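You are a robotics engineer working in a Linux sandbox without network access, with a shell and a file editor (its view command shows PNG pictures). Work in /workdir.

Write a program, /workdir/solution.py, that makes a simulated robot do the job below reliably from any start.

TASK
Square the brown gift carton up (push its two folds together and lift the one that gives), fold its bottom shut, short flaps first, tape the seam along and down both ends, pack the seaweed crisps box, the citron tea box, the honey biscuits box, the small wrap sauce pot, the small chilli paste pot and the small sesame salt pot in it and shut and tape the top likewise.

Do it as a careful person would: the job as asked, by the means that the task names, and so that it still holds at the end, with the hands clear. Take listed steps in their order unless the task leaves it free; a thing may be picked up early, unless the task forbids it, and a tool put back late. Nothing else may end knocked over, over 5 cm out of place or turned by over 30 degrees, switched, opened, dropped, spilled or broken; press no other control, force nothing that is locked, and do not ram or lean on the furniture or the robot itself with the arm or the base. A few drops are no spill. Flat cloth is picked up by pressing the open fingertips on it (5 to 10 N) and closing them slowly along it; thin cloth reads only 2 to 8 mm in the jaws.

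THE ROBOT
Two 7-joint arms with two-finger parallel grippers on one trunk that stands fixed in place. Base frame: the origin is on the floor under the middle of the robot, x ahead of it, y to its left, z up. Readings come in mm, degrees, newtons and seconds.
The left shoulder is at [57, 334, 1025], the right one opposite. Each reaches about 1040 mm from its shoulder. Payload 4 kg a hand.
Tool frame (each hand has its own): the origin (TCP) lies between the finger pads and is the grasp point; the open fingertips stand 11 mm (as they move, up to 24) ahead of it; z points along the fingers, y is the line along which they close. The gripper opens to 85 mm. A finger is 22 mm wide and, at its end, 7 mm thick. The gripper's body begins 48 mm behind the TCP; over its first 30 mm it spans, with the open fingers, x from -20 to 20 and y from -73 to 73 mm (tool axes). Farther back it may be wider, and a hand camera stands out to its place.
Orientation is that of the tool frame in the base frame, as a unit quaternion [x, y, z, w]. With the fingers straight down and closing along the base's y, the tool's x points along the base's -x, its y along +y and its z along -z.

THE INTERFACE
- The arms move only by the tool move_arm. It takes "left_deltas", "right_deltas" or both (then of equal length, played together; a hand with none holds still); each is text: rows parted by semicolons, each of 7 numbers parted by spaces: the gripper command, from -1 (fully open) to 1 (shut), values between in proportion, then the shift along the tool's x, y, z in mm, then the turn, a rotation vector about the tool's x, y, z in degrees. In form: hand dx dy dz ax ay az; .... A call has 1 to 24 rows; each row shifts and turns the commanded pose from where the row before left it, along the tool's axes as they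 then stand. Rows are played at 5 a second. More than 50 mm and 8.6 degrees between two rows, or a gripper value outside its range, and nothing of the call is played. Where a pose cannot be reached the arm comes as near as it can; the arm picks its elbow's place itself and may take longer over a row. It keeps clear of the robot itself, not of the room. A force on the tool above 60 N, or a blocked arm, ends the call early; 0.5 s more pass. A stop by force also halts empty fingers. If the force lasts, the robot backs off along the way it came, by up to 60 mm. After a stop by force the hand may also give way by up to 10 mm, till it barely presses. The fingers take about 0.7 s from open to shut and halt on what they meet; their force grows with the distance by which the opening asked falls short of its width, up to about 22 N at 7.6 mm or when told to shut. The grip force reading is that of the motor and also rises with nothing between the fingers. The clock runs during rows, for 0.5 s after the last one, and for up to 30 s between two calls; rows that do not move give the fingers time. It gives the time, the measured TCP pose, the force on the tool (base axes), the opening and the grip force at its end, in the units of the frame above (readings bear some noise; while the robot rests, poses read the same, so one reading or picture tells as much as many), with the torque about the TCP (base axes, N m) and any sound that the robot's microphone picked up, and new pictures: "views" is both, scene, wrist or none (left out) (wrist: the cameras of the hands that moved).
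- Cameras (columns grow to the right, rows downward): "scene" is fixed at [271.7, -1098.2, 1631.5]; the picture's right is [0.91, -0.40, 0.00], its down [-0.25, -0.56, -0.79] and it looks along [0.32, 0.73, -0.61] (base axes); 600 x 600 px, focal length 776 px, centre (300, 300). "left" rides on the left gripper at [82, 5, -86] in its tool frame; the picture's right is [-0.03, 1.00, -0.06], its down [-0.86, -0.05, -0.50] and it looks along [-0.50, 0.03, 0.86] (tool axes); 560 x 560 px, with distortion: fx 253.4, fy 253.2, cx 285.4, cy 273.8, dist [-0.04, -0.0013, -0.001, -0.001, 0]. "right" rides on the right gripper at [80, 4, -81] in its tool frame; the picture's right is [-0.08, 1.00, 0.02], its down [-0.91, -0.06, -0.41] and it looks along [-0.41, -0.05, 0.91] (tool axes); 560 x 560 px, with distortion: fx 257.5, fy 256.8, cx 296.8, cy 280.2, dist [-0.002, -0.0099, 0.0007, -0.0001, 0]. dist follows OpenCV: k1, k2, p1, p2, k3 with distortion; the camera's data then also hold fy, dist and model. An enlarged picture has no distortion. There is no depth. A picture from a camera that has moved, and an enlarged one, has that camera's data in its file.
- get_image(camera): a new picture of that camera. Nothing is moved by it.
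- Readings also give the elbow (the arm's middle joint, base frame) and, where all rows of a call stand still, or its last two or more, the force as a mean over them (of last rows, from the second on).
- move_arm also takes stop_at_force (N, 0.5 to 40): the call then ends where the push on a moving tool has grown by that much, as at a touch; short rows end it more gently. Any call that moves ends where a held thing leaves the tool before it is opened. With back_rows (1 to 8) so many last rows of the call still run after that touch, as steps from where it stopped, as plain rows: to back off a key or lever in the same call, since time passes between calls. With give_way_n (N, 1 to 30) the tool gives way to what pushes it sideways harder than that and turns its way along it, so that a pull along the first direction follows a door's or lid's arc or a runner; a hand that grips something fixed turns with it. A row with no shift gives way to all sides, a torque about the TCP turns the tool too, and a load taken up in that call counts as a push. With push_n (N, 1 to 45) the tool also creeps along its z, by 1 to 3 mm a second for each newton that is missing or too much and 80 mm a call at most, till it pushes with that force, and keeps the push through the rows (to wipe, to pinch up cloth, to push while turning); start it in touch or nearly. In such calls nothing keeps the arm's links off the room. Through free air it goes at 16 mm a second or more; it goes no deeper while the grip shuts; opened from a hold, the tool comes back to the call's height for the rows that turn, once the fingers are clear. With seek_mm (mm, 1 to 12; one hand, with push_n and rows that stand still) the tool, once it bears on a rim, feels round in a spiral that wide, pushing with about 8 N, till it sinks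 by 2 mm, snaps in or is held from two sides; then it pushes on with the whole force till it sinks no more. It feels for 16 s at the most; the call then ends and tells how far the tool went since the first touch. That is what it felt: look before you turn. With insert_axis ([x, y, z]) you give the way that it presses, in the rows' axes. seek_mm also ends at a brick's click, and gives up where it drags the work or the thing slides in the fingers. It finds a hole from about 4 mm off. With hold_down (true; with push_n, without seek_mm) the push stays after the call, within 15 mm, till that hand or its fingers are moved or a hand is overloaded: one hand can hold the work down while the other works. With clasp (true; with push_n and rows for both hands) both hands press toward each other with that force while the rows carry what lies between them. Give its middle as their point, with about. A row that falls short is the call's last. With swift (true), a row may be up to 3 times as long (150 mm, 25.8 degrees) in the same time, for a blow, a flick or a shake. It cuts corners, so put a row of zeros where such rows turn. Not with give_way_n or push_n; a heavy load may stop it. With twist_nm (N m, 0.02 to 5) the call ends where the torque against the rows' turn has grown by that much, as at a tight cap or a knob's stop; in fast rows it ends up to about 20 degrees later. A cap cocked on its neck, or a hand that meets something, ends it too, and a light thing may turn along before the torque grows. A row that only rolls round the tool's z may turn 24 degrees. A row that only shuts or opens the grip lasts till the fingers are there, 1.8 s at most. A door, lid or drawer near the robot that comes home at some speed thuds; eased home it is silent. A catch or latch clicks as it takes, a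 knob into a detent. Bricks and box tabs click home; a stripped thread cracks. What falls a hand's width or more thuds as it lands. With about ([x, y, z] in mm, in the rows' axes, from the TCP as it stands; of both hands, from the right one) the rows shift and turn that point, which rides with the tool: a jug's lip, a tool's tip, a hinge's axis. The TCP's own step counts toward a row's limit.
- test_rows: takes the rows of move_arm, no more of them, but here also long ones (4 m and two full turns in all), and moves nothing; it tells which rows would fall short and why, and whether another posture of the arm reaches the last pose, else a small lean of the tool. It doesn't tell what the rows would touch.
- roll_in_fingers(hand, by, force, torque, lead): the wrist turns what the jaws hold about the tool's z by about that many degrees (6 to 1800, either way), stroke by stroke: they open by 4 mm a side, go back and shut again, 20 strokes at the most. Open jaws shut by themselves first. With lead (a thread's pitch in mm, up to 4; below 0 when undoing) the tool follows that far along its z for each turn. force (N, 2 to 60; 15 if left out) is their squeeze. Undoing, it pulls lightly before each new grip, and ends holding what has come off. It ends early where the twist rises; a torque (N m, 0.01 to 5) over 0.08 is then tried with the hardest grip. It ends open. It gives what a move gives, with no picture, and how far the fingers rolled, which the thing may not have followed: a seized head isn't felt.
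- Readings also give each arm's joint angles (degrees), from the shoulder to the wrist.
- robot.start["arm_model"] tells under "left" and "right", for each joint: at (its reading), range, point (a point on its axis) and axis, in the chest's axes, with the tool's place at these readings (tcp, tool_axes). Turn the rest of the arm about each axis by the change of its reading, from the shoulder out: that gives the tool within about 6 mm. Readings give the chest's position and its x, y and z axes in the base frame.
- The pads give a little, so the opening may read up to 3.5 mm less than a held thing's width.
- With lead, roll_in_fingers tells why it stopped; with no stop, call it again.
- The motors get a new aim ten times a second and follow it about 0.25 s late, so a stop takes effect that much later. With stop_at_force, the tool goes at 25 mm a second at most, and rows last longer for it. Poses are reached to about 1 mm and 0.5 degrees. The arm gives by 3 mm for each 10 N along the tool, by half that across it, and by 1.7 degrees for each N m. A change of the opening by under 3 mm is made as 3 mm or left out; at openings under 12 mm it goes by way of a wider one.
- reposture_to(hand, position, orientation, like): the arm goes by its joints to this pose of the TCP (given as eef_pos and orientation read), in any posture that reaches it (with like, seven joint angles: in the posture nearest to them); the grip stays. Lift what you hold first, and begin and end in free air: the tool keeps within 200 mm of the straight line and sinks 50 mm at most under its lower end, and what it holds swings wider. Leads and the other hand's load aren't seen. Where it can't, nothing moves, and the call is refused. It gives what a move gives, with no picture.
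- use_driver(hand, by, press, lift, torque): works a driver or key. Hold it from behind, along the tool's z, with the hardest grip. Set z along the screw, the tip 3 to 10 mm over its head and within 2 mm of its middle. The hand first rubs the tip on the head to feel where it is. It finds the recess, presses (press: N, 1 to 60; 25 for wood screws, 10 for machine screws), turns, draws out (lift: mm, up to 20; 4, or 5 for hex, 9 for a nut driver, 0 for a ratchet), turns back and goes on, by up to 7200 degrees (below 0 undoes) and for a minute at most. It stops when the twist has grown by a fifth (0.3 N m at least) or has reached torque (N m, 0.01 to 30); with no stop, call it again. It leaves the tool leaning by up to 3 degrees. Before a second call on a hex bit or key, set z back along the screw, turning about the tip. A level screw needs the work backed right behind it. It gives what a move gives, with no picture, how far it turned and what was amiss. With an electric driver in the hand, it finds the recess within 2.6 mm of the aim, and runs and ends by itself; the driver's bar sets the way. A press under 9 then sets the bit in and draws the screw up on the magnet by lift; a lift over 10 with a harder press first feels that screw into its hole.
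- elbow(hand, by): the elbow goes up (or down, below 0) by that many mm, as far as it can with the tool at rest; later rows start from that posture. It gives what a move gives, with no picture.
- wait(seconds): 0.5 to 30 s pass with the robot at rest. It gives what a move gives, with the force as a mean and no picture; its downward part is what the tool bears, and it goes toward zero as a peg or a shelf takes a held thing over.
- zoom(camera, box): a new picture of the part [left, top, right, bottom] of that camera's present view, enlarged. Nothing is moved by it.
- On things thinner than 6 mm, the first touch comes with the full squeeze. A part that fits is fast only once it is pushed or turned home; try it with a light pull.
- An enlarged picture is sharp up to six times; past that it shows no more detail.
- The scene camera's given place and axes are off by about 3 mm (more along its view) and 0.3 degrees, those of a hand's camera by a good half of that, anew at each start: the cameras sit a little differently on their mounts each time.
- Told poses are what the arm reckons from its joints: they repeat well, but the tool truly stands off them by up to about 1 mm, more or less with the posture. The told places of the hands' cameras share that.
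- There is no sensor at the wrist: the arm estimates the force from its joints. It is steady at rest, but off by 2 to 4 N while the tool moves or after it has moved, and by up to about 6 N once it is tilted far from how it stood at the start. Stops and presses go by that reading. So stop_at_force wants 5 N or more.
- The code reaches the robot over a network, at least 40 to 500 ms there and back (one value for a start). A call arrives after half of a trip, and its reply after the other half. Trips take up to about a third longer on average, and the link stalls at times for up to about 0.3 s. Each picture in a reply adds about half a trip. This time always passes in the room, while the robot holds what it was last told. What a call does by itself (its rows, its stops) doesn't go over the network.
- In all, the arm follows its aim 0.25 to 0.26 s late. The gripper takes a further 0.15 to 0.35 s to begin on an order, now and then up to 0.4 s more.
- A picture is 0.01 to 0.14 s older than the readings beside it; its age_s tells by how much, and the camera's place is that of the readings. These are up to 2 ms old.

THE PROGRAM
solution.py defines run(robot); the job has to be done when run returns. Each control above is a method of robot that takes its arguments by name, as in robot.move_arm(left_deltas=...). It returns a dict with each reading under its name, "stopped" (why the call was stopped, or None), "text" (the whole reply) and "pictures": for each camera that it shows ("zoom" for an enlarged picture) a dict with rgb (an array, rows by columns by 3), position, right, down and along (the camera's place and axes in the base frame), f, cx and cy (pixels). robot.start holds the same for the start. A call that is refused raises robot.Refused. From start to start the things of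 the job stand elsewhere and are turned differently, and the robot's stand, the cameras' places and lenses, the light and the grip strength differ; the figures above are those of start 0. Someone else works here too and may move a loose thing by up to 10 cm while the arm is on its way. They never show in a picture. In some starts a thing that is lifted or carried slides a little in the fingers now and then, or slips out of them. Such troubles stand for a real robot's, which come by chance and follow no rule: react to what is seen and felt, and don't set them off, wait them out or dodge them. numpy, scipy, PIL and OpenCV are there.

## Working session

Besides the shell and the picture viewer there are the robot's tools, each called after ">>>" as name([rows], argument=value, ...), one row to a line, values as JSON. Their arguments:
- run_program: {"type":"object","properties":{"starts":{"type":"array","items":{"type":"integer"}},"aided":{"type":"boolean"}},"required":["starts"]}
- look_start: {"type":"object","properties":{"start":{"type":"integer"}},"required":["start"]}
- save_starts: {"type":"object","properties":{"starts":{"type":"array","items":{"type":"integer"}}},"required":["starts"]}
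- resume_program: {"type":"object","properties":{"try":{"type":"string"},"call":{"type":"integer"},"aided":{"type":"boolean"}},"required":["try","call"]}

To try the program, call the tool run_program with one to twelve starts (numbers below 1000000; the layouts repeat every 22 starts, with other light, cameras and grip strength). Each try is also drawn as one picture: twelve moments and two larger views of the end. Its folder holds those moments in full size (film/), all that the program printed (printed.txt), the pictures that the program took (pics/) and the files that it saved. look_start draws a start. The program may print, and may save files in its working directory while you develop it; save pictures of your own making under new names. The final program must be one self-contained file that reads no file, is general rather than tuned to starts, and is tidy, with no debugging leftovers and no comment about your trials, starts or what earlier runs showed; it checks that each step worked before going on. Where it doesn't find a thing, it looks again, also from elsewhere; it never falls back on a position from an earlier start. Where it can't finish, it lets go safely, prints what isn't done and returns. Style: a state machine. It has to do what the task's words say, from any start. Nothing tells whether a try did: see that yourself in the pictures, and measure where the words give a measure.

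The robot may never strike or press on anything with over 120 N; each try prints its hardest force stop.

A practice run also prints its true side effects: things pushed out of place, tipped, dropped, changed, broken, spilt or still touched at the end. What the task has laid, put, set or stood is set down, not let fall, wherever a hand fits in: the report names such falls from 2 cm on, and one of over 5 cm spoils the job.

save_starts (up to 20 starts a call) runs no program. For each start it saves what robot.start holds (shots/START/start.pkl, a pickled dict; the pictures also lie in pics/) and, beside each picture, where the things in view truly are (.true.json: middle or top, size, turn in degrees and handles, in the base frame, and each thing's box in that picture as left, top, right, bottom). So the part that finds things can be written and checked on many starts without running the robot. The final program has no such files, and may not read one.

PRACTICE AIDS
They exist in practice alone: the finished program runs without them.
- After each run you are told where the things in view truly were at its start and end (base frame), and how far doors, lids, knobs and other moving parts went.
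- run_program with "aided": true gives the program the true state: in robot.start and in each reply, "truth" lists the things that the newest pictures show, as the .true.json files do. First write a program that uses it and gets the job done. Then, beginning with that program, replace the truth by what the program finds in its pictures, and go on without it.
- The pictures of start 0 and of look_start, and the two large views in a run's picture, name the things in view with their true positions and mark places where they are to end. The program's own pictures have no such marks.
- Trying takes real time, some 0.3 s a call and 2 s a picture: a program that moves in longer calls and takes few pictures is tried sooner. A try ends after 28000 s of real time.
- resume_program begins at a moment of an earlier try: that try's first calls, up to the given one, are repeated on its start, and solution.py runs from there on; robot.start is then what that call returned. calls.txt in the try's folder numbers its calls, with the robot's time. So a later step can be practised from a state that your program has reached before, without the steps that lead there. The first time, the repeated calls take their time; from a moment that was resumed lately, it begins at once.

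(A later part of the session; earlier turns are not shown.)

```bash
cd /workdir && wc -l src/*.py && cat src/f_job.py
```

```text
  140 src/a_base.py
  372 src/b_robot.py
  177 src/c_sight.py
  314 src/d_things.py
  177 src/e_bench.py
  705 src/f_job.py
 1885 total
# ---------------------------------------------------------------- the job

FOLD_CONTACT = {'left': (9, 3.7), 'right': (20, 9.3)}
FOLD_LEANS, FOLD_GAP = (20, 32, 44), 7
TAPE_WAY = ((175, 30, -56), (120, -38, -56), (120, 15, -30), (100, 12, 5), (-95, 12, 5), (-125, 15, 45),
            (-120, -38, 80), (-125, -50, 30), (-190, 60, 30))
CANTS = 0, -10, 10


def fold_pose(flat, hand, lean, gap=0):
    """Shut fingers with one corner at the crease of a fold; pushed flat, the fold would only jam."""
    out, away = SIDE[hand] * flat.axes[:, 0], flat.axes[:, 1]
    slope, height = FOLD_CONTACT[hand]
    axes = frame((-UP * cosd(slope) - out * sind(slope)) * cosd(lean) + away * sind(lean), out * cosd(slope) - UP * sind(slope))
    corner = axes @ (-11, -7 * np.sign(axes[2, 1]), fingertip(0))
    return flat.at(SIDE[hand] * (185 + gap), 0, height) - corner, axes


def swung(flat, corner):
    """How far the right fold has swung from where it lay when the carton is opened to this angle."""
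    proud = CARD * min(1, corner / 60)
    return flat.axes @ (160 * cosd(corner) + proud * sind(corner) - 160, 0, 160 * sind(corner) - proud * cosd(corner) - 5.6)


class Job(Bench):
    """The states of the work. Each gives the name of the next one."""

    def __init__(self, robot):
        super().__init__(robot)
        self.grip = self.cant = self.gun_home = self.way_back = None
        self.surveys = self.slides = self.taped = 0

    # ---- looking

    def survey(self):
        rig, views, aside = self.rig, [], 50 * (0, 1, -1)[self.surveys % 3]
        self.surveys += 1
        unknown = [block((900, 0, 440), (1100, 3000, 880)), block((1100, 0, 900), (660, 3000, 300))]
        for hand, across in (('right', -560), ('right', -290), ('left', 200), ('left', -20)):
            axes = leaning(unit(self.homeward(hand, np.array([560, across, 0])) - X), 27)
            pose = np.array([570, across + aside, 1150]) - axes @ EYE, axes
            rig.approach(hand, [pose, pose], unknown)
            views.append(rig.view(hand))
        flat = FlatCarton((650, -280, 740), -95)
        flat.seek(views, (150, 320), 45, rise=True)
        _, y, z = flat.foot
        self.table, self.sign = Table((490, y, z), 0), Sign((880, y, z), -90)
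        self.tray, self.gun, self.carton = Tray((680, y + 380, z), 0), Gun((700, y - 280, z), 0), flat
        for thing, reach, swing in ((self.table, (110, 0), 20), (self.sign, (130, 220), 45), (self.tray, 170, 90), (self.gun, 170, 70)):
            thing.seek(views, reach, swing)
        for thing in self.things():
            if thing.score < thing.SURE:
                raise Trouble('the %s is not to be found' % thing.NAME)
        self.table.ends = [(thing.foot - self.table.foot) @ self.table.axes[:, 1] + more for thing, more in ((self.gun, -170), (self.tray, 400))]
        self.find_all_goods([])
        return 'make_room'

    def inspect(self):
        """See how the carton stands, and go on with what is due."""
        if isinstance(self.carton, Carton):
            self.carton.let_go()
        carton = self.carton = self.locate(self.guesses + [self.carton])
        self.guesses = []
        if isinstance(carton, FlatCarton):
            return 'make_room'
        if carton.lying:
            return 'square_up' if carton.angle['corner'] < 79 and not self.taped else 'roll_over'
        if carton.sealed:
            return 'check_tape' if self.taped == carton.floored else 'roll_over'
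        if carton.floored and self.packed < 6:
            return 'count_goods'
        if carton.angle['near'] > 20:
            return 'press_flaps' if carton.angle['far'] > 25 else 'fold_long_flaps'
        return 'fold_short_flaps'

    # ---- squaring up

    def make_room(self):
        """Slide the flat carton to where both hands can get at its folds."""
        rig, flat = self.rig, self.carton
        places = places_round(flat, 80, 10, flat.yaw + steps(-30, 30, 5))
        change = places - np.append(flat.foot, flat.yaw)
        solids, rim = self.solids(flat, self.table), outline(flat.shape()[0], 25)[::2, :4] * (1, 1, 0, 0) + (0, 0, 12, 0)
        merit = -norm(change * (0.04, 0.04, 0, 0.1)) - 6 * 2 ** self.slides * change.any(1)
        merit -= 0.5 * np.maximum(np.abs(places[:, 3] + 88) - 14, 0)
        merit += np.minimum(self.inward(at_places([(-185, 0, 0, 0), (15, -48, 0, 0), (185, 0, 0, 0)], places)).min(1) - 85, 0)
        for share in (0.5, 1):
            merit += 3 * np.minimum(gap_to_solids(at_places(rim, places - (1 - share) * change), solids) - 8, 0)
        for hand in HANDS:
            merits = []
            for lean in FOLD_LEANS:
                pose = fold_pose(FlatCarton((0, 0, 0), 0), hand, lean, FOLD_GAP)
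                gap = gap_to_solids(at_places(carried(hand_balls(0), *pose), places), solids)
                merits.append(2 * np.minimum(gap - 9, 0) - 0.4 * self.strain(hand, [backed(pose, 310)[0]], places))
            merit += np.max(merits, 0)
        change = change[merit.argmax()]
        if merit.max() < -25 and not self.gun_home:
            return 'draw_gun_aside'
        if not change.any():
            return 'open_up'

        def slid(share):
            return moved(flat, flat.foot + share * change[:3], flat.yaw + share * change[3])

        def way(hand, tilt, swing):
            axes = leaning(self.homeward(hand, flat.foot, SIDE[hand] * swing), tilt)
            poses = [touching(slid(share).at(140 * SIDE[hand], 0, 16), axes, -UP) for share in (0, 0.5, 1)]
            return [shifted(poses[0], 110 * UP), *poses, shifted(poses[-1], 60 * UP)]

        choices, others = {}, None
        for hand in HANDS[::-1]:
            choices[hand] = self.plan(hand, way, ((hand,), (20, 35, 45), (30, 0, 60)), solids, others=others)
            self.reach(hand, way(*choices[hand]), 0, alone=hand == 'right')
            others = rig.balls(hand)
        self.confirm(flat, *HANDS)
        paths = {hand: way(*choices[hand]) for hand in HANDS}
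        self.guesses = [slid(1)]
        self.slides += 1
        rig.move({hand: paths[hand][1:2] for hand in HANDS})
        for hand in HANDS:
            rig.bear(hand, -UP, 4)
            paths[hand] = [shifted(pose, rig.aim[hand][0] - paths[hand][1][0]) for pose in paths[hand]]
        rig.move({hand: paths[hand][2:-1] for hand in HANDS}, step=6, rest=2)
        rig.move({hand: paths[hand][-1:] for hand in HANDS}, step=10)
        return 'inspect'

    def draw_gun_aside(self):
        """Slide the tape gun a little away from the carton; it goes back to its place after the taping."""
        rig, carton, grip = self.rig, self.carton, Gun.grip(25)
        self.grasp_gun(grip)
        home = self.gun
        aside = moved(home, home.foot + 35 * carton.axes[:, 0], home.yaw + np.clip(carton.yaw + 90 - home.yaw, -20, 20))
        rig.go('right', aside.way_down(grip, self.cant, short=True)[1], step=4, twist=2)
        self.gun, self.gun_home = moved(aside, aside.at(-6, 0, 0), aside.yaw), home
        self.let_gun_go()
        return 'inspect'

    def drift(self):
        """How far the carton is best moved along while it opens, to have room and reach for squaring it."""
        flat, drifts = self.carton, steps(-90, 50, 10)
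        places = np.array([(*flat.at(drift, 0, 0), flat.yaw) for drift in drifts])
        overhang = [(-185 - out, y, 0.87 * out, CARD) for out in (15, 30, 45, 60) for y in steps(-126, 126, 30)]
        fingers = carried(hand_balls(0), *fold_pose(FlatCarton((0, 0, 0), 0), 'left', FOLD_LEANS[1], FOLD_GAP))
        halo = at_places(np.vstack([overhang, fingers, (205, -15, 70, 30), (-275, -50, 35, 5)]), places)
        merit = 2 * np.minimum(gap_to_solids(halo, self.solids(flat, self.table)) - 20, 0) - 0.01 * np.abs(drifts)
        merit += np.minimum(self.inward(at_places([(15, -116, 0, 0)], places))[:, 0] - 18, 0)
        return drifts[np.argmax(merit - 0.2 * self.strain('left', [(-70, -375, 190)], places))] * flat.axes[:, 0]

    def open_up(self):
        """Push the two folds together, and lift the right one as it gives."""
        rig, flat, drift = self.rig, self.carton, self.drift()

        def way(hand, lean):
            poses = [shifted(fold_pose(flat, hand, lean, FOLD_GAP), height * UP) for height in (90, 14)]
            for corner in (2, 4, 6, 8, 11, 14, 18, 22, *range(27, 73, 5)):
                squeeze = np.interp(corner, (2, 8, 22, 40), (21, 21, 9, 4))
                offset = np.interp(corner, (22, 72), (0, 1)) * drift + (hand == 'right') * swung(flat, corner)
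                poses.append(shifted(fold_pose(flat, hand, lean, -squeeze), offset))
            return poses

        leans, solids = {}, self.solids(flat, self.table)
        for hand in HANDS[::-1]:
            leans[hand] = self.plan(hand, way, ((hand,), FOLD_LEANS), solids, wanted=8)[1]
            self.reach(hand, way(hand, leans[hand]), 0, alone=hand == 'right')
        self.confirm(flat, *HANDS, rise=True)
        paths, errors = {hand: way(hand, leans[hand]) for hand in HANDS}, {}
        rig.move({hand: paths[hand][1:2] for hand in HANDS}, step=15)
        for hand, (slope, height) in FOLD_CONTACT.items():
            sunk = paths[hand][1][0][2] - rig.touch(hand, -35 * UP)[0][2]
            errors[hand] = 14 + height - 22 * sind(slope) - sunk
            paths[hand] = [shifted(pose, errors[hand] * UP) for pose in paths[hand]]
            rig.go(hand, shifted(paths[hand][1], -13.5 * UP))
        if abs(errors['left'] - errors['right']) > 4.5:
            raise Trouble('a hand came down on something else than the table')
        error = flat.foot[2] + np.mean(list(errors.values())) - self.table.foot[2]
        flat.foot[2] = self.table.foot[2]
        for thing in self.things():
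            thing.foot = thing.foot + error * UP
        self.guesses = [Carton(flat.at(80 * cosd(corner) - 80, 0, 0) + drift, flat.yaw, corner) for corner in (24, 14, 34)]
        rig.move({hand: paths[hand][2:10] for hand in HANDS}, step=3)
        rig.move({hand: paths[hand][10:] for hand in HANDS}, step=8, rest=10)
        back = [shifted(paths['right'][-1], swung(flat, corner) - swung(flat, 72)) for corner in range(67, 26, -5)]
        rig.go('right', *back, shifted(back[-1], 12 * flat.axes[:, 0]), shifted(back[-1], 12 * flat.axes[:, 0] + 90 * UP), step=12)
        rig.shift('left', -11 * flat.axes[:, 0])
        rig.shift('left', 110 * UP)
        return 'inspect'

    def square_up(self):
        """The creases spring back by half, so pin the carton by its lowest flap and bend them far past square."""
        rig, carton = self.rig, self.carton
        first = carton.angle['corner']

        def pin(tilt, swing, roll):
            toward = heading(carton.yaw - 90 + swing)
            pose = touching(carton.at(40 - 80 * cosd(carton.angle['corner']), -116, CARD), leaning(toward, tilt, roll), -UP)
            return [shifted(pose, 90 * toward + 60 * UP), shifted(pose, 35 * toward + 14 * UP), shifted(pose, 8 * UP), pose]

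        def pushed(lean, corner):
            flat = FlatCarton(carton.at(80 - 80 * cosd(carton.angle['corner']), 0, 0), carton.yaw)
            down = -flat.axes @ (cosd(max(corner, 70)), 0, sind(max(corner, 70)))
            return shifted(fold_pose(flat, 'right', lean), swung(flat, corner) + 14 * down)

        def push(lean):
            start = shifted(pushed(lean, first), 18 * carton.axes[:, 0])
            return [shifted(start, 90 * UP), start] + [pushed(lean, corner) for corner in steps(first + 5, 138, 6)]

        lean, = self.plan('right', push, (FOLD_LEANS,), self.solids(carton))
        self.reach('right', push(lean), 0, others=rig.swept('left', pin(52, -25, 270)))
        others = rig.swept('right', push(lean), rig.posture('right'))
        choice = self.plan('left', pin, ((52, 58, 46), (-10, -25, 5, -40), (270, 90)), self.solids(carton, self.table), others=others)
        self.reach('left', pin(*choice), 0, alone=False, others=others)
        self.confirm(carton, *HANDS)
        rig.go('left', *pin(*choice)[1:3], step=15)
        rig.bear('left', -UP, 6)
        self.guesses = [Carton(carton.at(80 * (cosd(corner) - cosd(first)), 0, 0), carton.yaw, corner) for corner in (86, 74, 62, 50)]
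        swing_back = [pushed(lean, corner) for corner in steps(135, 66, 6)]
        rig.go('right', *push(lean)[1:], step=16, rest=5)
        rig.go('right', *swing_back, *swing_back[::-1], pushed(lean, 139), step=16, rest=10)
        rig.go('right', *swing_back, shifted(swing_back[-1], 80 * UP), step=16)
        rig.go('left', *pin(*choice)[2::-1], step=15)
        return 'inspect'

    # ---- turning the carton

    def work_site(self):
        """A place near the carton with room all round, which both arms reach well."""
        places = places_round(self.carton, 130, 10, steps(-90, -70, 5))
        hands = [(172 * s, y, 62, 36) for s in (-1, 1) for y in (-50, 0, 40)] + [(195 * s, -50, 25, 8) for s in (-1, 1)]
        body = [(x, y, z, 10) for x in steps(-108, 108, 54) for y, z in ((-126, 10), (0, 10), (126, 10), (160, 130))]
        solids = self.solids(self.carton, self.table, self.gun) + (self.gun_home or self.gun).solids()
        merit = 1.5 * np.minimum(gap_to_solids(at_places(hands + body, places), solids) - 18, 0)
        merit += 2 * np.minimum(self.inward(at_places([(-108, -84, 0, 0), (108, -84, 0, 0)], places)).min(1) - 35, 0)
        merit -= 0.4 * self.strain('left', [(-390, 17, 230), (-300, 0, 420), (-100, -200, 430)], places)
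        merit -= 0.4 * self.strain('right', [(370, 30, 300), (-400, -280, 220), (-80, 0, 520), (0, -280, 410)], places)
        merit -= norm((places - np.append(self.carton.foot, self.carton.yaw)) * (0.02, 0.02, 0, 0.05))
        return places[merit.argmax()]

    def roll_over(self):
        """Clasp the carton between the hands and give it a quarter turn, the side toward the robot going up."""
        rig, before, site = self.rig, self.carton, self.work_site()
        corner = before.angle['corner'] if before.lying else 180 - before.angle['corner']
        after = Carton(site[:3], site[3], corner, not before.lying, self.taped > 0)

        def clasp(hand, rise, stance, lean, rolled, lift, gap):
            share, (cone, facing) = rolled / 90, stance
            middle = before.foot + share * (after.foot - before.foot)
            middle[2] += before.height() * cosd(rolled) + after.height() * sind(rolled) + lift
            body = turn(UP, before.yaw + share * (after.yaw - before.yaw)) @ turn(X, -rolled)
            toward = turn(X, -lean) @ -Y
            tool = frame(-SIDE[hand] * X * cosd(cone) - toward * sind(cone), facing * toward)
            return middle + body @ ((SIDE[hand] * (108.5 + gap), 0, rise) - tool @ (11 * facing, 0, fingertip(30))), body @ tool

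        def way(*choice):
            stages = [(0, 70, 45), (0, 0, 14), (0, 0, -8), *[(rolled, 22, -8) for rolled in range(0, 91, 10)],
< truncated lines 263-410 >
...p, self.cant = choice

    def let_gun_go(self):
        self.release('right', 50)
        self.rig.go('right', *self.gun.way_down(self.grip, self.cant, short=True)[::-1], step=15)

    def take_gun(self):
        rig = self.rig

        def taping(tilt):
            return [self.gun_pose(*stage, Gun.grip(tilt)) for stage in TAPE_WAY]

        def merit(tilt):
            solids = self.solids(self.gun, self.table)
            picking = rig.best('right', self.gun.way_down, ((Gun.grip(tilt),), CANTS), solids, 50, fussy=6)[1]
            return picking + sum(rig.best('right', taping, ((tilt + droop,),), solids, 22)[1] for droop in (0, 9)) - abs(tilt - 22)

        tilt = max((22, 17, 27, 12), key=merit)
        self.grasp_gun(Gun.grip(tilt), taping(tilt))
        rig.shift('right', 110 * UP, step=10)
        return 'tape'

    def tape(self):
        """Up the right wall, along the seam and down the left wall; the left hand steadies the carton."""
        rig, carton = self.rig, self.carton
        right, wall, top = carton.axes[:, 0], 108.5 + Gun.ROLLER_RADIUS, Gun.ROLLER_RADIUS
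        self.reach('right', [self.gun_pose(*stage, self.grip) for stage in TAPE_WAY], alone=False, others=NO_BALLS)
        grip = Gun.seen_grip(rig.view('right', masked=False), rig.pose('right'), self.grip)
        roller = grip[1].T @ (Gun.ROLLER - grip[0])

        def lead(*stages, **options):
            rig.go('right', *[self.gun_pose(*stage, grip) for stage in stages], **options)
            return rig.lag('right', roller)

        def press(push, free):
            rig.bear('right', push, 7.5 - np.clip(free @ push, -2.5, 2.5), roller, loose=True)

        lead((wall + 25, -38, -56))
        press(-right, lead((wall + 5, -38, -56), step=5))
        rig.shift('right', 36 * UP, step=4)
        position, axes = rig.pose('right')
        carton.foot = carton.foot + ((position + axes @ roller - carton.top(wall - 2)) @ right) * right
        lead((wall + 6, -2, -56), (wall + 6, top + 14, -30), step=8, twist=5)
        for _ in range(4):
            free = lead((97, top + 16, 5), (97, top + 9, 5), step=8, twist=5)
            held_back = lead((97, top - 7, 5), step=3) - free
            if held_back @ right < max(2.5, 0.8 * held_back @ UP):
                break
            rig.shift('right', 15 * UP, step=5)
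            carton.foot = carton.foot - 7 * right
        else:
            raise Trouble('the roller slides off the end of the carton')
        rig.shift('right', -10 * right, step=4)
        press(-UP, free)
        rig.shift('right', -110 * right, step=4)
        self.guesses = [deepcopy(carton)]
        self.guesses[0].sealed = True
        rig.shift('left', 60 * UP - 20 * right, step=10)
        self.park('left')
        press(-UP, free)
        rig.shift('right', -75 * right, step=4)
        lead((-98, top + 8, 5), (-wall - 6, top + 8, 45), (-wall - 8, -7, 80), step=8, twist=5)

        def steady(along, across, tilt, swing, roll):
            pose = touching(carton.top(along, across), leaning(self.homeward('left', carton.foot, swing), tilt, roll), -UP, 30)
            return [shifted(pose, 70 * UP), shifted(pose, 3 * UP)]

        ranges = (-15, -45, -70, 20), (0, -20, -35, -50), (35, 45, 27), (0, -20, 20, -40), (0, 180)
        if rig.best('left', steady, ranges, self.solids(carton), 30, 20, rig.balls('right'))[1] < WORST_MERIT:
            rig.call('elbow', hand='right', by=60)
        choice = self.plan('left', steady, ranges, self.solids(carton), width=30, wanted=20, others=rig.balls('right'))
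        self.reach('left', steady(*choice), 30, alone=False)
        rig.go('left', steady(*choice)[1], step=10)
        rig.bear('left', -UP, 13)
        press(right, rig.lag('right', roller))
        rig.go('right', *[shifted(rig.aim['right'], rise * UP) for rise in (7, -29)], step=3)
        lead((-wall - 3, -38, 80), step=4)
        rig.go('left', steady(*choice)[0], step=10)
        self.park('left')
        lead((-wall - 3, -50, 55), (-wall - 3, -50, 30), (-wall - 60, -40, 30), step=6, twist=3)
        lead(TAPE_WAY[-1])
        return 'stow_gun'

    def stow_gun(self):
        rig, home = self.rig, self.gun_home or self.gun
        above, down = home.way_down(self.grip, self.cant)
        self.reach('right', [above, down], alone=False)
        rig.go('right', shifted(down, 6 * UP), step=6)
        rig.touch('right', -25 * UP)
        self.gun, self.gun_home = home, None
        self.let_gun_go()
        return 'inspect'

    def fetch_gun(self):
        """Find the gun that has slipped out of the hand and tip it onto its plate, to lay it back in its place."""
        rig = self.rig
        gun = self.gun = self.locate([FallenGun(self.gun.foot, self.gun.yaw, roll) for roll in FallenGun.RESTS], ('right', 'right'))
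        if not gun.roll:
            self.gun = Gun(gun.foot, gun.yaw)
            ranges = [Gun.grip(tilt) for tilt in (22, 10, 35, 0)], CANTS
            self.grasp_gun(self.plan('right', gun.way_down, ranges, self.solids(self.gun, self.table), width=50)[0])
            rig.shift('right', 110 * UP, step=10)
            return 'stow_gun'
        spins = [spin for spin in (0, 30, -30, 60, -60, 90, -90, 130, -130) if not spin or self.free_to_spin(gun, spin)]
        choice = self.plan('right', gun.tipping, (spins, (10, -10, 25, -25), (180, 0)), self.solids(gun, self.table), width=56)
        self.reach('right', gun.tipping(*choice), 56)
        self.confirm(gun, 'right')
        _, down, *tipping, off = gun.tipping(*choice)
        rig.creep('right', down)
        rig.jaws(right=10)
        rig.go('right', *tipping, step=8, twist=4)
        rig.jaws(right=44)
        rig.go('right', off, step=5)
        gun.yaw += choice[0]
        return 'fetch_gun'

    def free_to_spin(self, gun, spin):
        places = np.array([(*gun.foot, gun.yaw + share * spin) for share in steps(0.2, 1, 0.2)])
        outline_balls = at_places([(x, 0, 30, 60) for x in (-100, 30, 110)], places)
        return gap_to_solids(outline_balls, self.solids(gun, self.table)).min() > 0 and self.inward(outline_balls).min() > 0

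    def check_tape(self):
        carton, views = self.carton, []
        for hand in HANDS[::-1]:
            swing = carton.yaw - 90 + 65 * SIDE[hand] - yaw_of(self.homeward(hand, carton.foot))
            views.append(self.gaze(hand, carton.top(), 150, swing, (48, 56, 42)))
        if min(carton.tape_contrast(views)) < 0.15:
            print('The tape does not cover the seam and both ends; taping again.')
            return 'press_flaps'
        self.taped += 1
        return 'finish' if carton.floored else 'roll_over'

    # ---- packing

    def handling(self, hand, good, width, azimuths, tilt, lift, but):
        """The best way down to the good with this grip, as a function, and its merit."""
        def way(azimuth):
            pose = good.at(0, 0, 31), good.axes @ leaning(heading(azimuth), tilt)
            return [shifted(pose, lift * UP), pose]

        solids = self.solids(but, self.table)
        choice, merit = self.rig.best(hand, way, (azimuths,), solids, width + 11, wanted=7, fussy=0)
        return lambda: way(*choice), merit

    def transfer_plan(self, hand, good, start, end, lift):
        """Merit, width, way to the start and way to the end of the best grip for moving the good."""
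        plans = [(-np.inf,)]
        for (rank, tilt), (width, azimuths) in product(enumerate((10, -12, 18, 0, 30, -20, 40)), good.GRIPS):
            if max(plan[0] for plan in plans) < -5 - rank:
                put, merit = self.handling(hand, end, width, azimuths, tilt, lift, good)
                if merit > WORST_MERIT:
                    fetch, more = self.handling(hand, start, width, azimuths, tilt, 80, good)
                    plans.append((merit + more - rank, width, fetch, put))
        return max(plans, key=lambda plan: plan[0])

    def relay_spots(self, good):
        """Free places on the table between the two arms, the most promising first."""
        places = places_round(self.carton, 330, 15, (0,))
        gap = gap_to_solids(at_places([(0, 0, 20, 45), (0, 0, 125, 80)], places), self.solids(self.table, good))
        merit = np.minimum(gap - 25, 0) + 2 * np.minimum(self.inward(places) - 60, 0)
        for hand, easy in (('left', 760), ('right', 660)):
            merit -= 0.3 * np.maximum(norm(places[:, :2] - self.rig.arm[hand].shoulder[:2]) - easy, 0)
        for _ in range(4):
            foot = places[merit.argmax(), :3]
            merit[norm(places[:, :3] - foot) < 40] = -np.inf
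            for swing in (0, -35, 35, 90) if good.SWING else (0,):
                yield moved(good, foot, yaw_of(self.homeward('right', foot)) + 90 + swing)

    def is_packed(self, view):
        """Whether the view shows a good at the next free place in the carton."""
        slot = self.carton.slot(self.packed)
        foot = slot.foot
        return slot.seek([view], 12, min(slot.SWING, 10), screens=self.screens(slot)) > 0.28 and norm(slot.foot - foot) < 22

    def count_goods(self):
        """Find the goods that are still out; one that was on its way may have got into the carton after all."""
        if self.way_back and self.is_packed(self.gaze('right', self.carton.slot(self.packed).middle(), 90, slants=(5, 12, 20))):
            self.packed += 1
        self.find_all_goods([good.foot for good in self.goods if norm(good.foot - self.tray.foot) > 130])
        return 'pack' if self.goods else 'inspect'

    def pack(self):
        """Put the next good in; what neither hand can bring alone is first passed on over the table."""
        slot = self.carton.slot(self.packed)
        kind, lift = type(slot), 197 + self.carton.foot[2] - slot.foot[2]
        goods = sorted((good for good in self.goods if isinstance(good, kind)), key=lambda good: good.foot[1])

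        def plans():
            for good in goods:
                for hand in HANDS[::-1]:
                    yield *self.transfer_plan(hand, good, good, slot, lift), hand, good, slot
                for spot in self.relay_spots(good):
                    onward = self.transfer_plan('right', good, spot, slot, lift)[0]
                    if onward > WORST_MERIT:
                        merit, *rest = self.transfer_plan('left', good, good, spot, 80)
                        yield min(merit, onward - 3), *rest, 'left', good, spot

        best = (-np.inf,)
        for tried, plan in enumerate(plans()):
            best = max(best, plan, key=lambda plan: plan[0])
            if best[0] > -14 - 2 * tried:
                break
        if best[0] < WORST_MERIT:
            raise Trouble('the hands have no room or reach for the next %s' % kind.NAME)
        _, width, fetch, put, hand, good, end = best
        self.pick_up(hand, good, width, fetch)
        self.reach(hand, put())
        if end is slot:
            self.confirm(self.carton, hand)
            slot.foot = self.carton.slot(self.packed).foot
        self.set_down(hand, put())
        if end is not slot:
            good.foot, good.yaw = end.foot, end.yaw
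        elif self.is_packed(self.rig.view(hand, slot.middle(), 90)):
            self.goods.remove(good)
            self.packed += 1
        else:
            raise Trouble('the %s is not to be seen in the carton' % kind.NAME)
        return 'pack' if self.goods else 'inspect'

    def pick_up(self, hand, good, width, fetch):
        self.reach(hand, fetch(), min(85, width + 13))
        self.confirm(good, hand)
        self.rig.creep(hand, fetch()[1])
        self.take(hand, good, width)
        self.way_back = fetch()
        self.rig.go(hand, fetch()[0], step=15)
        if self.rig.grip_force(hand) < 0.2:
            self.rig.load[hand] = NO_BALLS
            raise Trouble('the %s has not come up with the hand' % good.NAME)

    def set_down(self, hand, way):
        """Lower the good till it stands; on the last stretch it may slide in the fingers."""
        rig = self.rig
        rig.go(hand, shifted(way[1], 45 * UP), step=15)
        rig.creep(hand, shifted(way[1], 14 * UP))
        rig.load[hand] = NO_BALLS
        rig.go(hand, shifted(way[1], -2 * UP), step=3, stop_at_force=7)
        self.release(hand, rig.width(hand) + 8)
        rig.go(hand, way[0], step=15)

    # ---- ending and recovering

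    def finish(self):
        for hand in HANDS:
            self.park(hand)

    def put_down(self):
        """Set down whatever is still held, and note where anything was lost."""
        rig = self.rig
        for hand, thing in list(self.held.items()):
            if not len(rig.load[hand]):
                self.gun_home = self.gun_home or (deepcopy(thing) if thing is self.gun else None)
                thing.foot = np.append(rig.pose(hand)[0][:2], thing.foot[2])
                self.release(hand, min(85, rig.opening[hand] + 10))
            elif thing is self.gun:
                self.park('left')
                self.withdraw(hand)
                self.stow_gun()
            else:
                self.withdraw(hand)
                self.reach(hand, self.way_back)
                self.set_down(hand, self.way_back)

    def recover(self, state):
        """Get the hands free and clear after a Trouble; gives the state from which to try again."""
        rig = self.rig
        if state == 'survey':
            return state
        if state == 'fold_long_flaps' and rig.opening['left'] < 1:
            rig.jaws(left=14)
        if state != 'take_gun':
            self.withdraw('left')
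        self.put_down()
        self.withdraw('right')
        if state in ('draw_gun_aside', 'take_gun', 'tape', 'stow_gun'):
            self.gun = self.locate([self.gun], ('right',))
        return state if state == 'take_gun' else 'inspect'

    def undone(self):
        squared = isinstance(self.carton, Carton) and self.carton.angle['corner'] >= 79
        parts = {'squaring the carton up': squared, 'shutting and taping its bottom': self.taped > 0,
                 'packing %d of the six goods' % (6 - self.packed): self.packed == 6,
                 'shutting and taping its top': self.taped > 1}
        return [part for part, done in parts.items() if not done]


def run(robot):
    job, state, failed, visits = Job(robot), 'survey', False, Counter()
    while state:
        stage = state, job.taped, job.packed
        visits[stage] += 1
        if visits[stage] > (20 if state == 'inspect' else 10):
            break
        try:
            state, failed = job.recover(state) if failed else getattr(job, state)(), False
        except (Trouble, robot.Refused) as trouble:
            print('Trouble in %s: %s' % (state, trouble))
            failed = True
    if state:
        for step in (job.put_down, lambda: job.withdraw('left'), lambda: job.withdraw('right')):
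            with suppress(Trouble, robot.Refused):
                step()
    print('Not done: %s.' % '; '.join(job.undone()) if job.undone() else 'The carton is packed, shut and taped.')
```

```bash
cd /workdir && sed -n 255,412p src/f_job.py
```

```text
                      (90, 0, -8), (90, 0, 12), (90, 70, 35)]
            return [clasp(*choice, *stage) for stage in stages]

        plans = []
        for rise in (0, 16):
            ranges = (rise,), ((35, 1), (42, 1), (48, 1), (48, -1), (55, -1)), (15, 5, 25, -5)
            plans.append([rig.best(hand, way, ((hand,), *ranges), self.solids(before), 30) for hand in HANDS])
            if min(merit for _, merit in plans[-1]) > -12:
                break
        plan = max(plans, key=lambda plan: plan[0][1] + plan[1][1])
        merit = min(plan[0][1], plan[1][1])
        if merit < -45 and not self.gun_home:
            return 'draw_gun_aside'
        if merit < WORST_MERIT:
            raise Trouble('the hands have no room or reach to turn the carton')
        for choice, _ in plan[::-1]:
            self.reach(choice[0], way(*choice), 30, alone=choice[0] == 'right')
        self.confirm(before, *HANDS)
        self.guesses = [after]
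        for part, step in ((slice(1, 2), 15), (slice(2, 3), 4), (slice(3, -3), 10), (slice(-3, -1), 4), (slice(-1, None), 15)):
            rig.move({choice[0]: way(*choice)[part] for choice, _ in plan}, step=step, twist=4)
        return 'inspect'

    # ---- folding the flaps

    def combing(self, side, along, tilt, roll):
        """Poses in which the open hand folds a flap with one finger, to end astride of it and the opposite one."""
        carton, poses = self.carton, []
        out = -carton.on_flap(side, 0, 0)[1]
        crease = np.cross(UP, out)
        axes = leaning(-crease, tilt, roll)
        corner = axes @ (-11 * np.clip(axes[2, 0] * 99, -1, 1), 0, fingertip(85)) + 42.5 * out
        last = 64 if side in SHORT_FLAPS else 39
        for angle in np.linspace(carton.angle[side], 90, 10):
            radius = np.interp(angle, (0, 70), (62, last))
            poses.append((carton.on_flap(side, angle, radius)[0] + along * crease - corner, axes))
        return [shifted(poses[0], 90 * UP + 20 * out), shifted(poses[0], 20 * out)] + poses

    def fold_short_flaps(self):
        """Each hand folds one, so that the pushes cancel; the right hand then keeps both down."""
        rig, carton = self.rig, self.carton

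        def poking(tilt, swing, roll):
            axes, poses = leaning(heading(carton.yaw + 180 + swing), tilt, roll), []
            for angle in np.linspace(carton.angle['left'], 90, 10):
                point, push = carton.on_flap('left', angle, np.interp(angle, (40, 90), (62, 42)))
                poses.append(touching(point + 15 * carton.axes[:, 1], axes, push))
            return [shifted(poses[0], 70 * UP - 70 * carton.axes[:, 0]), shifted(poses[0], -16 * carton.axes[:, 0])] + poses

        solids = self.solids(carton) + carton.sides(*LONG_FLAPS)
        right = self.plan('right', self.combing, (('right',), (15,), (8, 15, 2), (0, 180)), solids, width=85)
        self.reach('right', self.combing(*right), 85)
        left = self.plan('left', poking, ((62, 70, 54), (0, 12, 24), (0, 180, 90, 270)), solids + carton.sides('left')[:1],
                         others=rig.swept('right', self.combing(*right)[:7], rig.posture('right')))
        self.reach('left', poking(*left), 0, alone=False)
        self.confirm(carton, *HANDS)
        paths = {'left': poking(*left), 'right': self.combing(*right)}
        rig.move({hand: paths[hand][1:2] for hand in HANDS})
        rig.move({hand: paths[hand][2:8] for hand in HANDS}, step=9)
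        for hand in HANDS:
            rig.go(hand, *paths[hand][8:], shifted(paths[hand][-1], -3 * UP), step=9)
            carton.angle[hand] = 90
            self.expect(hand, paths[hand][-1], 'a short flap does not go down')
        rig.shift('left', 50 * UP - 90 * carton.axes[:, 0])
        return 'fold_long_flaps'

    def fold_long_flaps(self):
        """The left hand turns the near one in and holds the carton by it, while the right hand folds the far one."""
        rig, carton = self.rig, self.carton
        right, away, _ = carton.axes.T

        def pinching(lean, roll):
            poses = []
            for angle in steps(carton.angle['near'], 62, 8):
                point, push = carton.on_flap('near', angle, 62)
                up = np.cross(right, push)
                poses.append((point + push * CARD / 2 - 100 * right, frame(right * sind(lean) - up * cosd(lean), up) @ turn(UP, roll)))
            return [backed(poses[0], 75)] + poses + [shifted(poses[-1], -45 * right), shifted(poses[-1], 40 * UP - 80 * right)]

        def hooking(along, tilt, swing, roll):
            axes, poses = leaning(heading(carton.yaw - 90 + swing), tilt, roll), []
            for angle in range(0, 91, 10):
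                edge, push = carton.on_flap('far', angle, FLAP)[0], carton.on_flap('far', max(angle, tilt), 0)[1]
                below = np.interp(angle, (30, 90), (14, 42)) * np.cross(right, push)
                poses.append(touching(edge + below + along * right, axes, push))
            return [shifted(poses[0], 45 * UP + 12 * away), shifted(poses[0], 12 * away)] + poses

        pinch = self.plan('left', pinching, ((70, 78, 60, 86, 50), (0, 180)), self.solids(carton), others=rig.balls('right'))
        self.reach('left', pinching(*pinch), 40, alone=False)
        self.confirm(carton, *HANDS)
        rig.go('left', pinching(*pinch)[1], step=15)
        rig.jaws(left=0)
        rig.go('left', *pinching(*pinch)[2:-2], twist=4)
        carton.angle['near'] = 60
        rig.go('right', backed(rig.aim['right'], 120))
        ranges = (-30, 0), (25, 35, 45), (0, 25, -25), (0, 180)
        hook = self.plan('right', hooking, ranges, self.solids(carton) + carton.sides('near'), others=rig.balls('left'))
        self.reach('right', hooking(*hook), 0, alone=False)
        rig.go('right', *hooking(*hook)[1:], hooking(40, *hook[1:])[-1], step=9)
        rig.bear('right', -UP, 8)
        rig.jaws(left=14)
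        rig.go('left', *pinching(*pinch)[-2:], step=12)
        carton.angle.update(near=30, far=90)
        ranges = ('near',), (-62,), (42, 50, 34, 58), (180, 0)
        comb = self.plan('left', self.combing, ranges, self.solids(carton), width=85, others=rig.balls('right'))
        self.reach('left', self.combing(*comb), 85, alone=False)
        rig.go('left', *self.combing(*comb)[1:], step=9)
        rig.bear('left', -UP, 14)
        carton.angle['near'] = 90
        self.expect('left', self.combing(*comb)[-1], 'the long flaps do not lie flat')
        rig.go('right', backed(rig.aim['right'], 70))
        return 'take_gun'

    def press_flaps(self):
        """Long flaps that were shut before are pressed down together, from above."""
        rig, carton = self.rig, self.carton

        def way(tilt, roll):
            pose = self.combing('near', -62, tilt, roll)[-1]
            return [shifted(pose, 120 * UP), pose]

        choice = self.plan('left', way, ((42, 50, 34, 58), (180, 0)), self.solids(carton), width=85)
        self.reach('left', way(*choice), 85)
        rig.go('left', way(*choice)[1], step=8)
        for depth in (12,) if carton.sealed else (22, 15):
            rig.bear('left', -UP, depth)
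        carton.angle.update(near=90, far=90)
        self.expect('left', way(*choice)[1], 'the long flaps do not lie flat')
        return 'take_gun'

    # ---- taping

    def gun_pose(self, along, height, lean, grip):
        """The hand's pose that puts the roller's middle over the seam; lean swings the handle to the left."""
        position, axes = grip
        gun = self.carton.axes @ np.column_stack([(sind(lean), 0, -cosd(lean)), (cosd(lean), 0, sind(lean)), -Y])
        return self.carton.top(along, 0, height) + gun @ (position - Gun.ROLLER), gun @ axes

    def grasp_gun(self, grip, then=None):
        rig, gun = self.rig, self.gun
        choice = self.plan('right', gun.way_down, ((grip,), CANTS), self.solids(gun, self.table), width=50, fussy=6)
        self.reach('right', gun.way_down(*choice, short=True), 50, alone=False, then=then)
        self.confirm(gun, 'right')
        rig.creep('right', gun.way_down(*choice, short=True)[1])
        rig.jaws(right=29)
        rig.go('right', *[shifted(rig.aim['right'], gun.axes @ (8, 0, z)) for z in (0, -3)], step=3)
        self.take('right', gun, 22)
        self.grip, self.cant = choice

    def let_gun_go(self):
        self.release('right', 50)
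        self.rig.go('right', *self.gun.way_down(self.grip, self.cant, short=True)[::-1], step=15)

    def take_gun(self):
        rig = self.rig

        def taping(tilt):
            return [self.gun_pose(*stage, Gun.grip(tilt)) for stage in TAPE_WAY]
```

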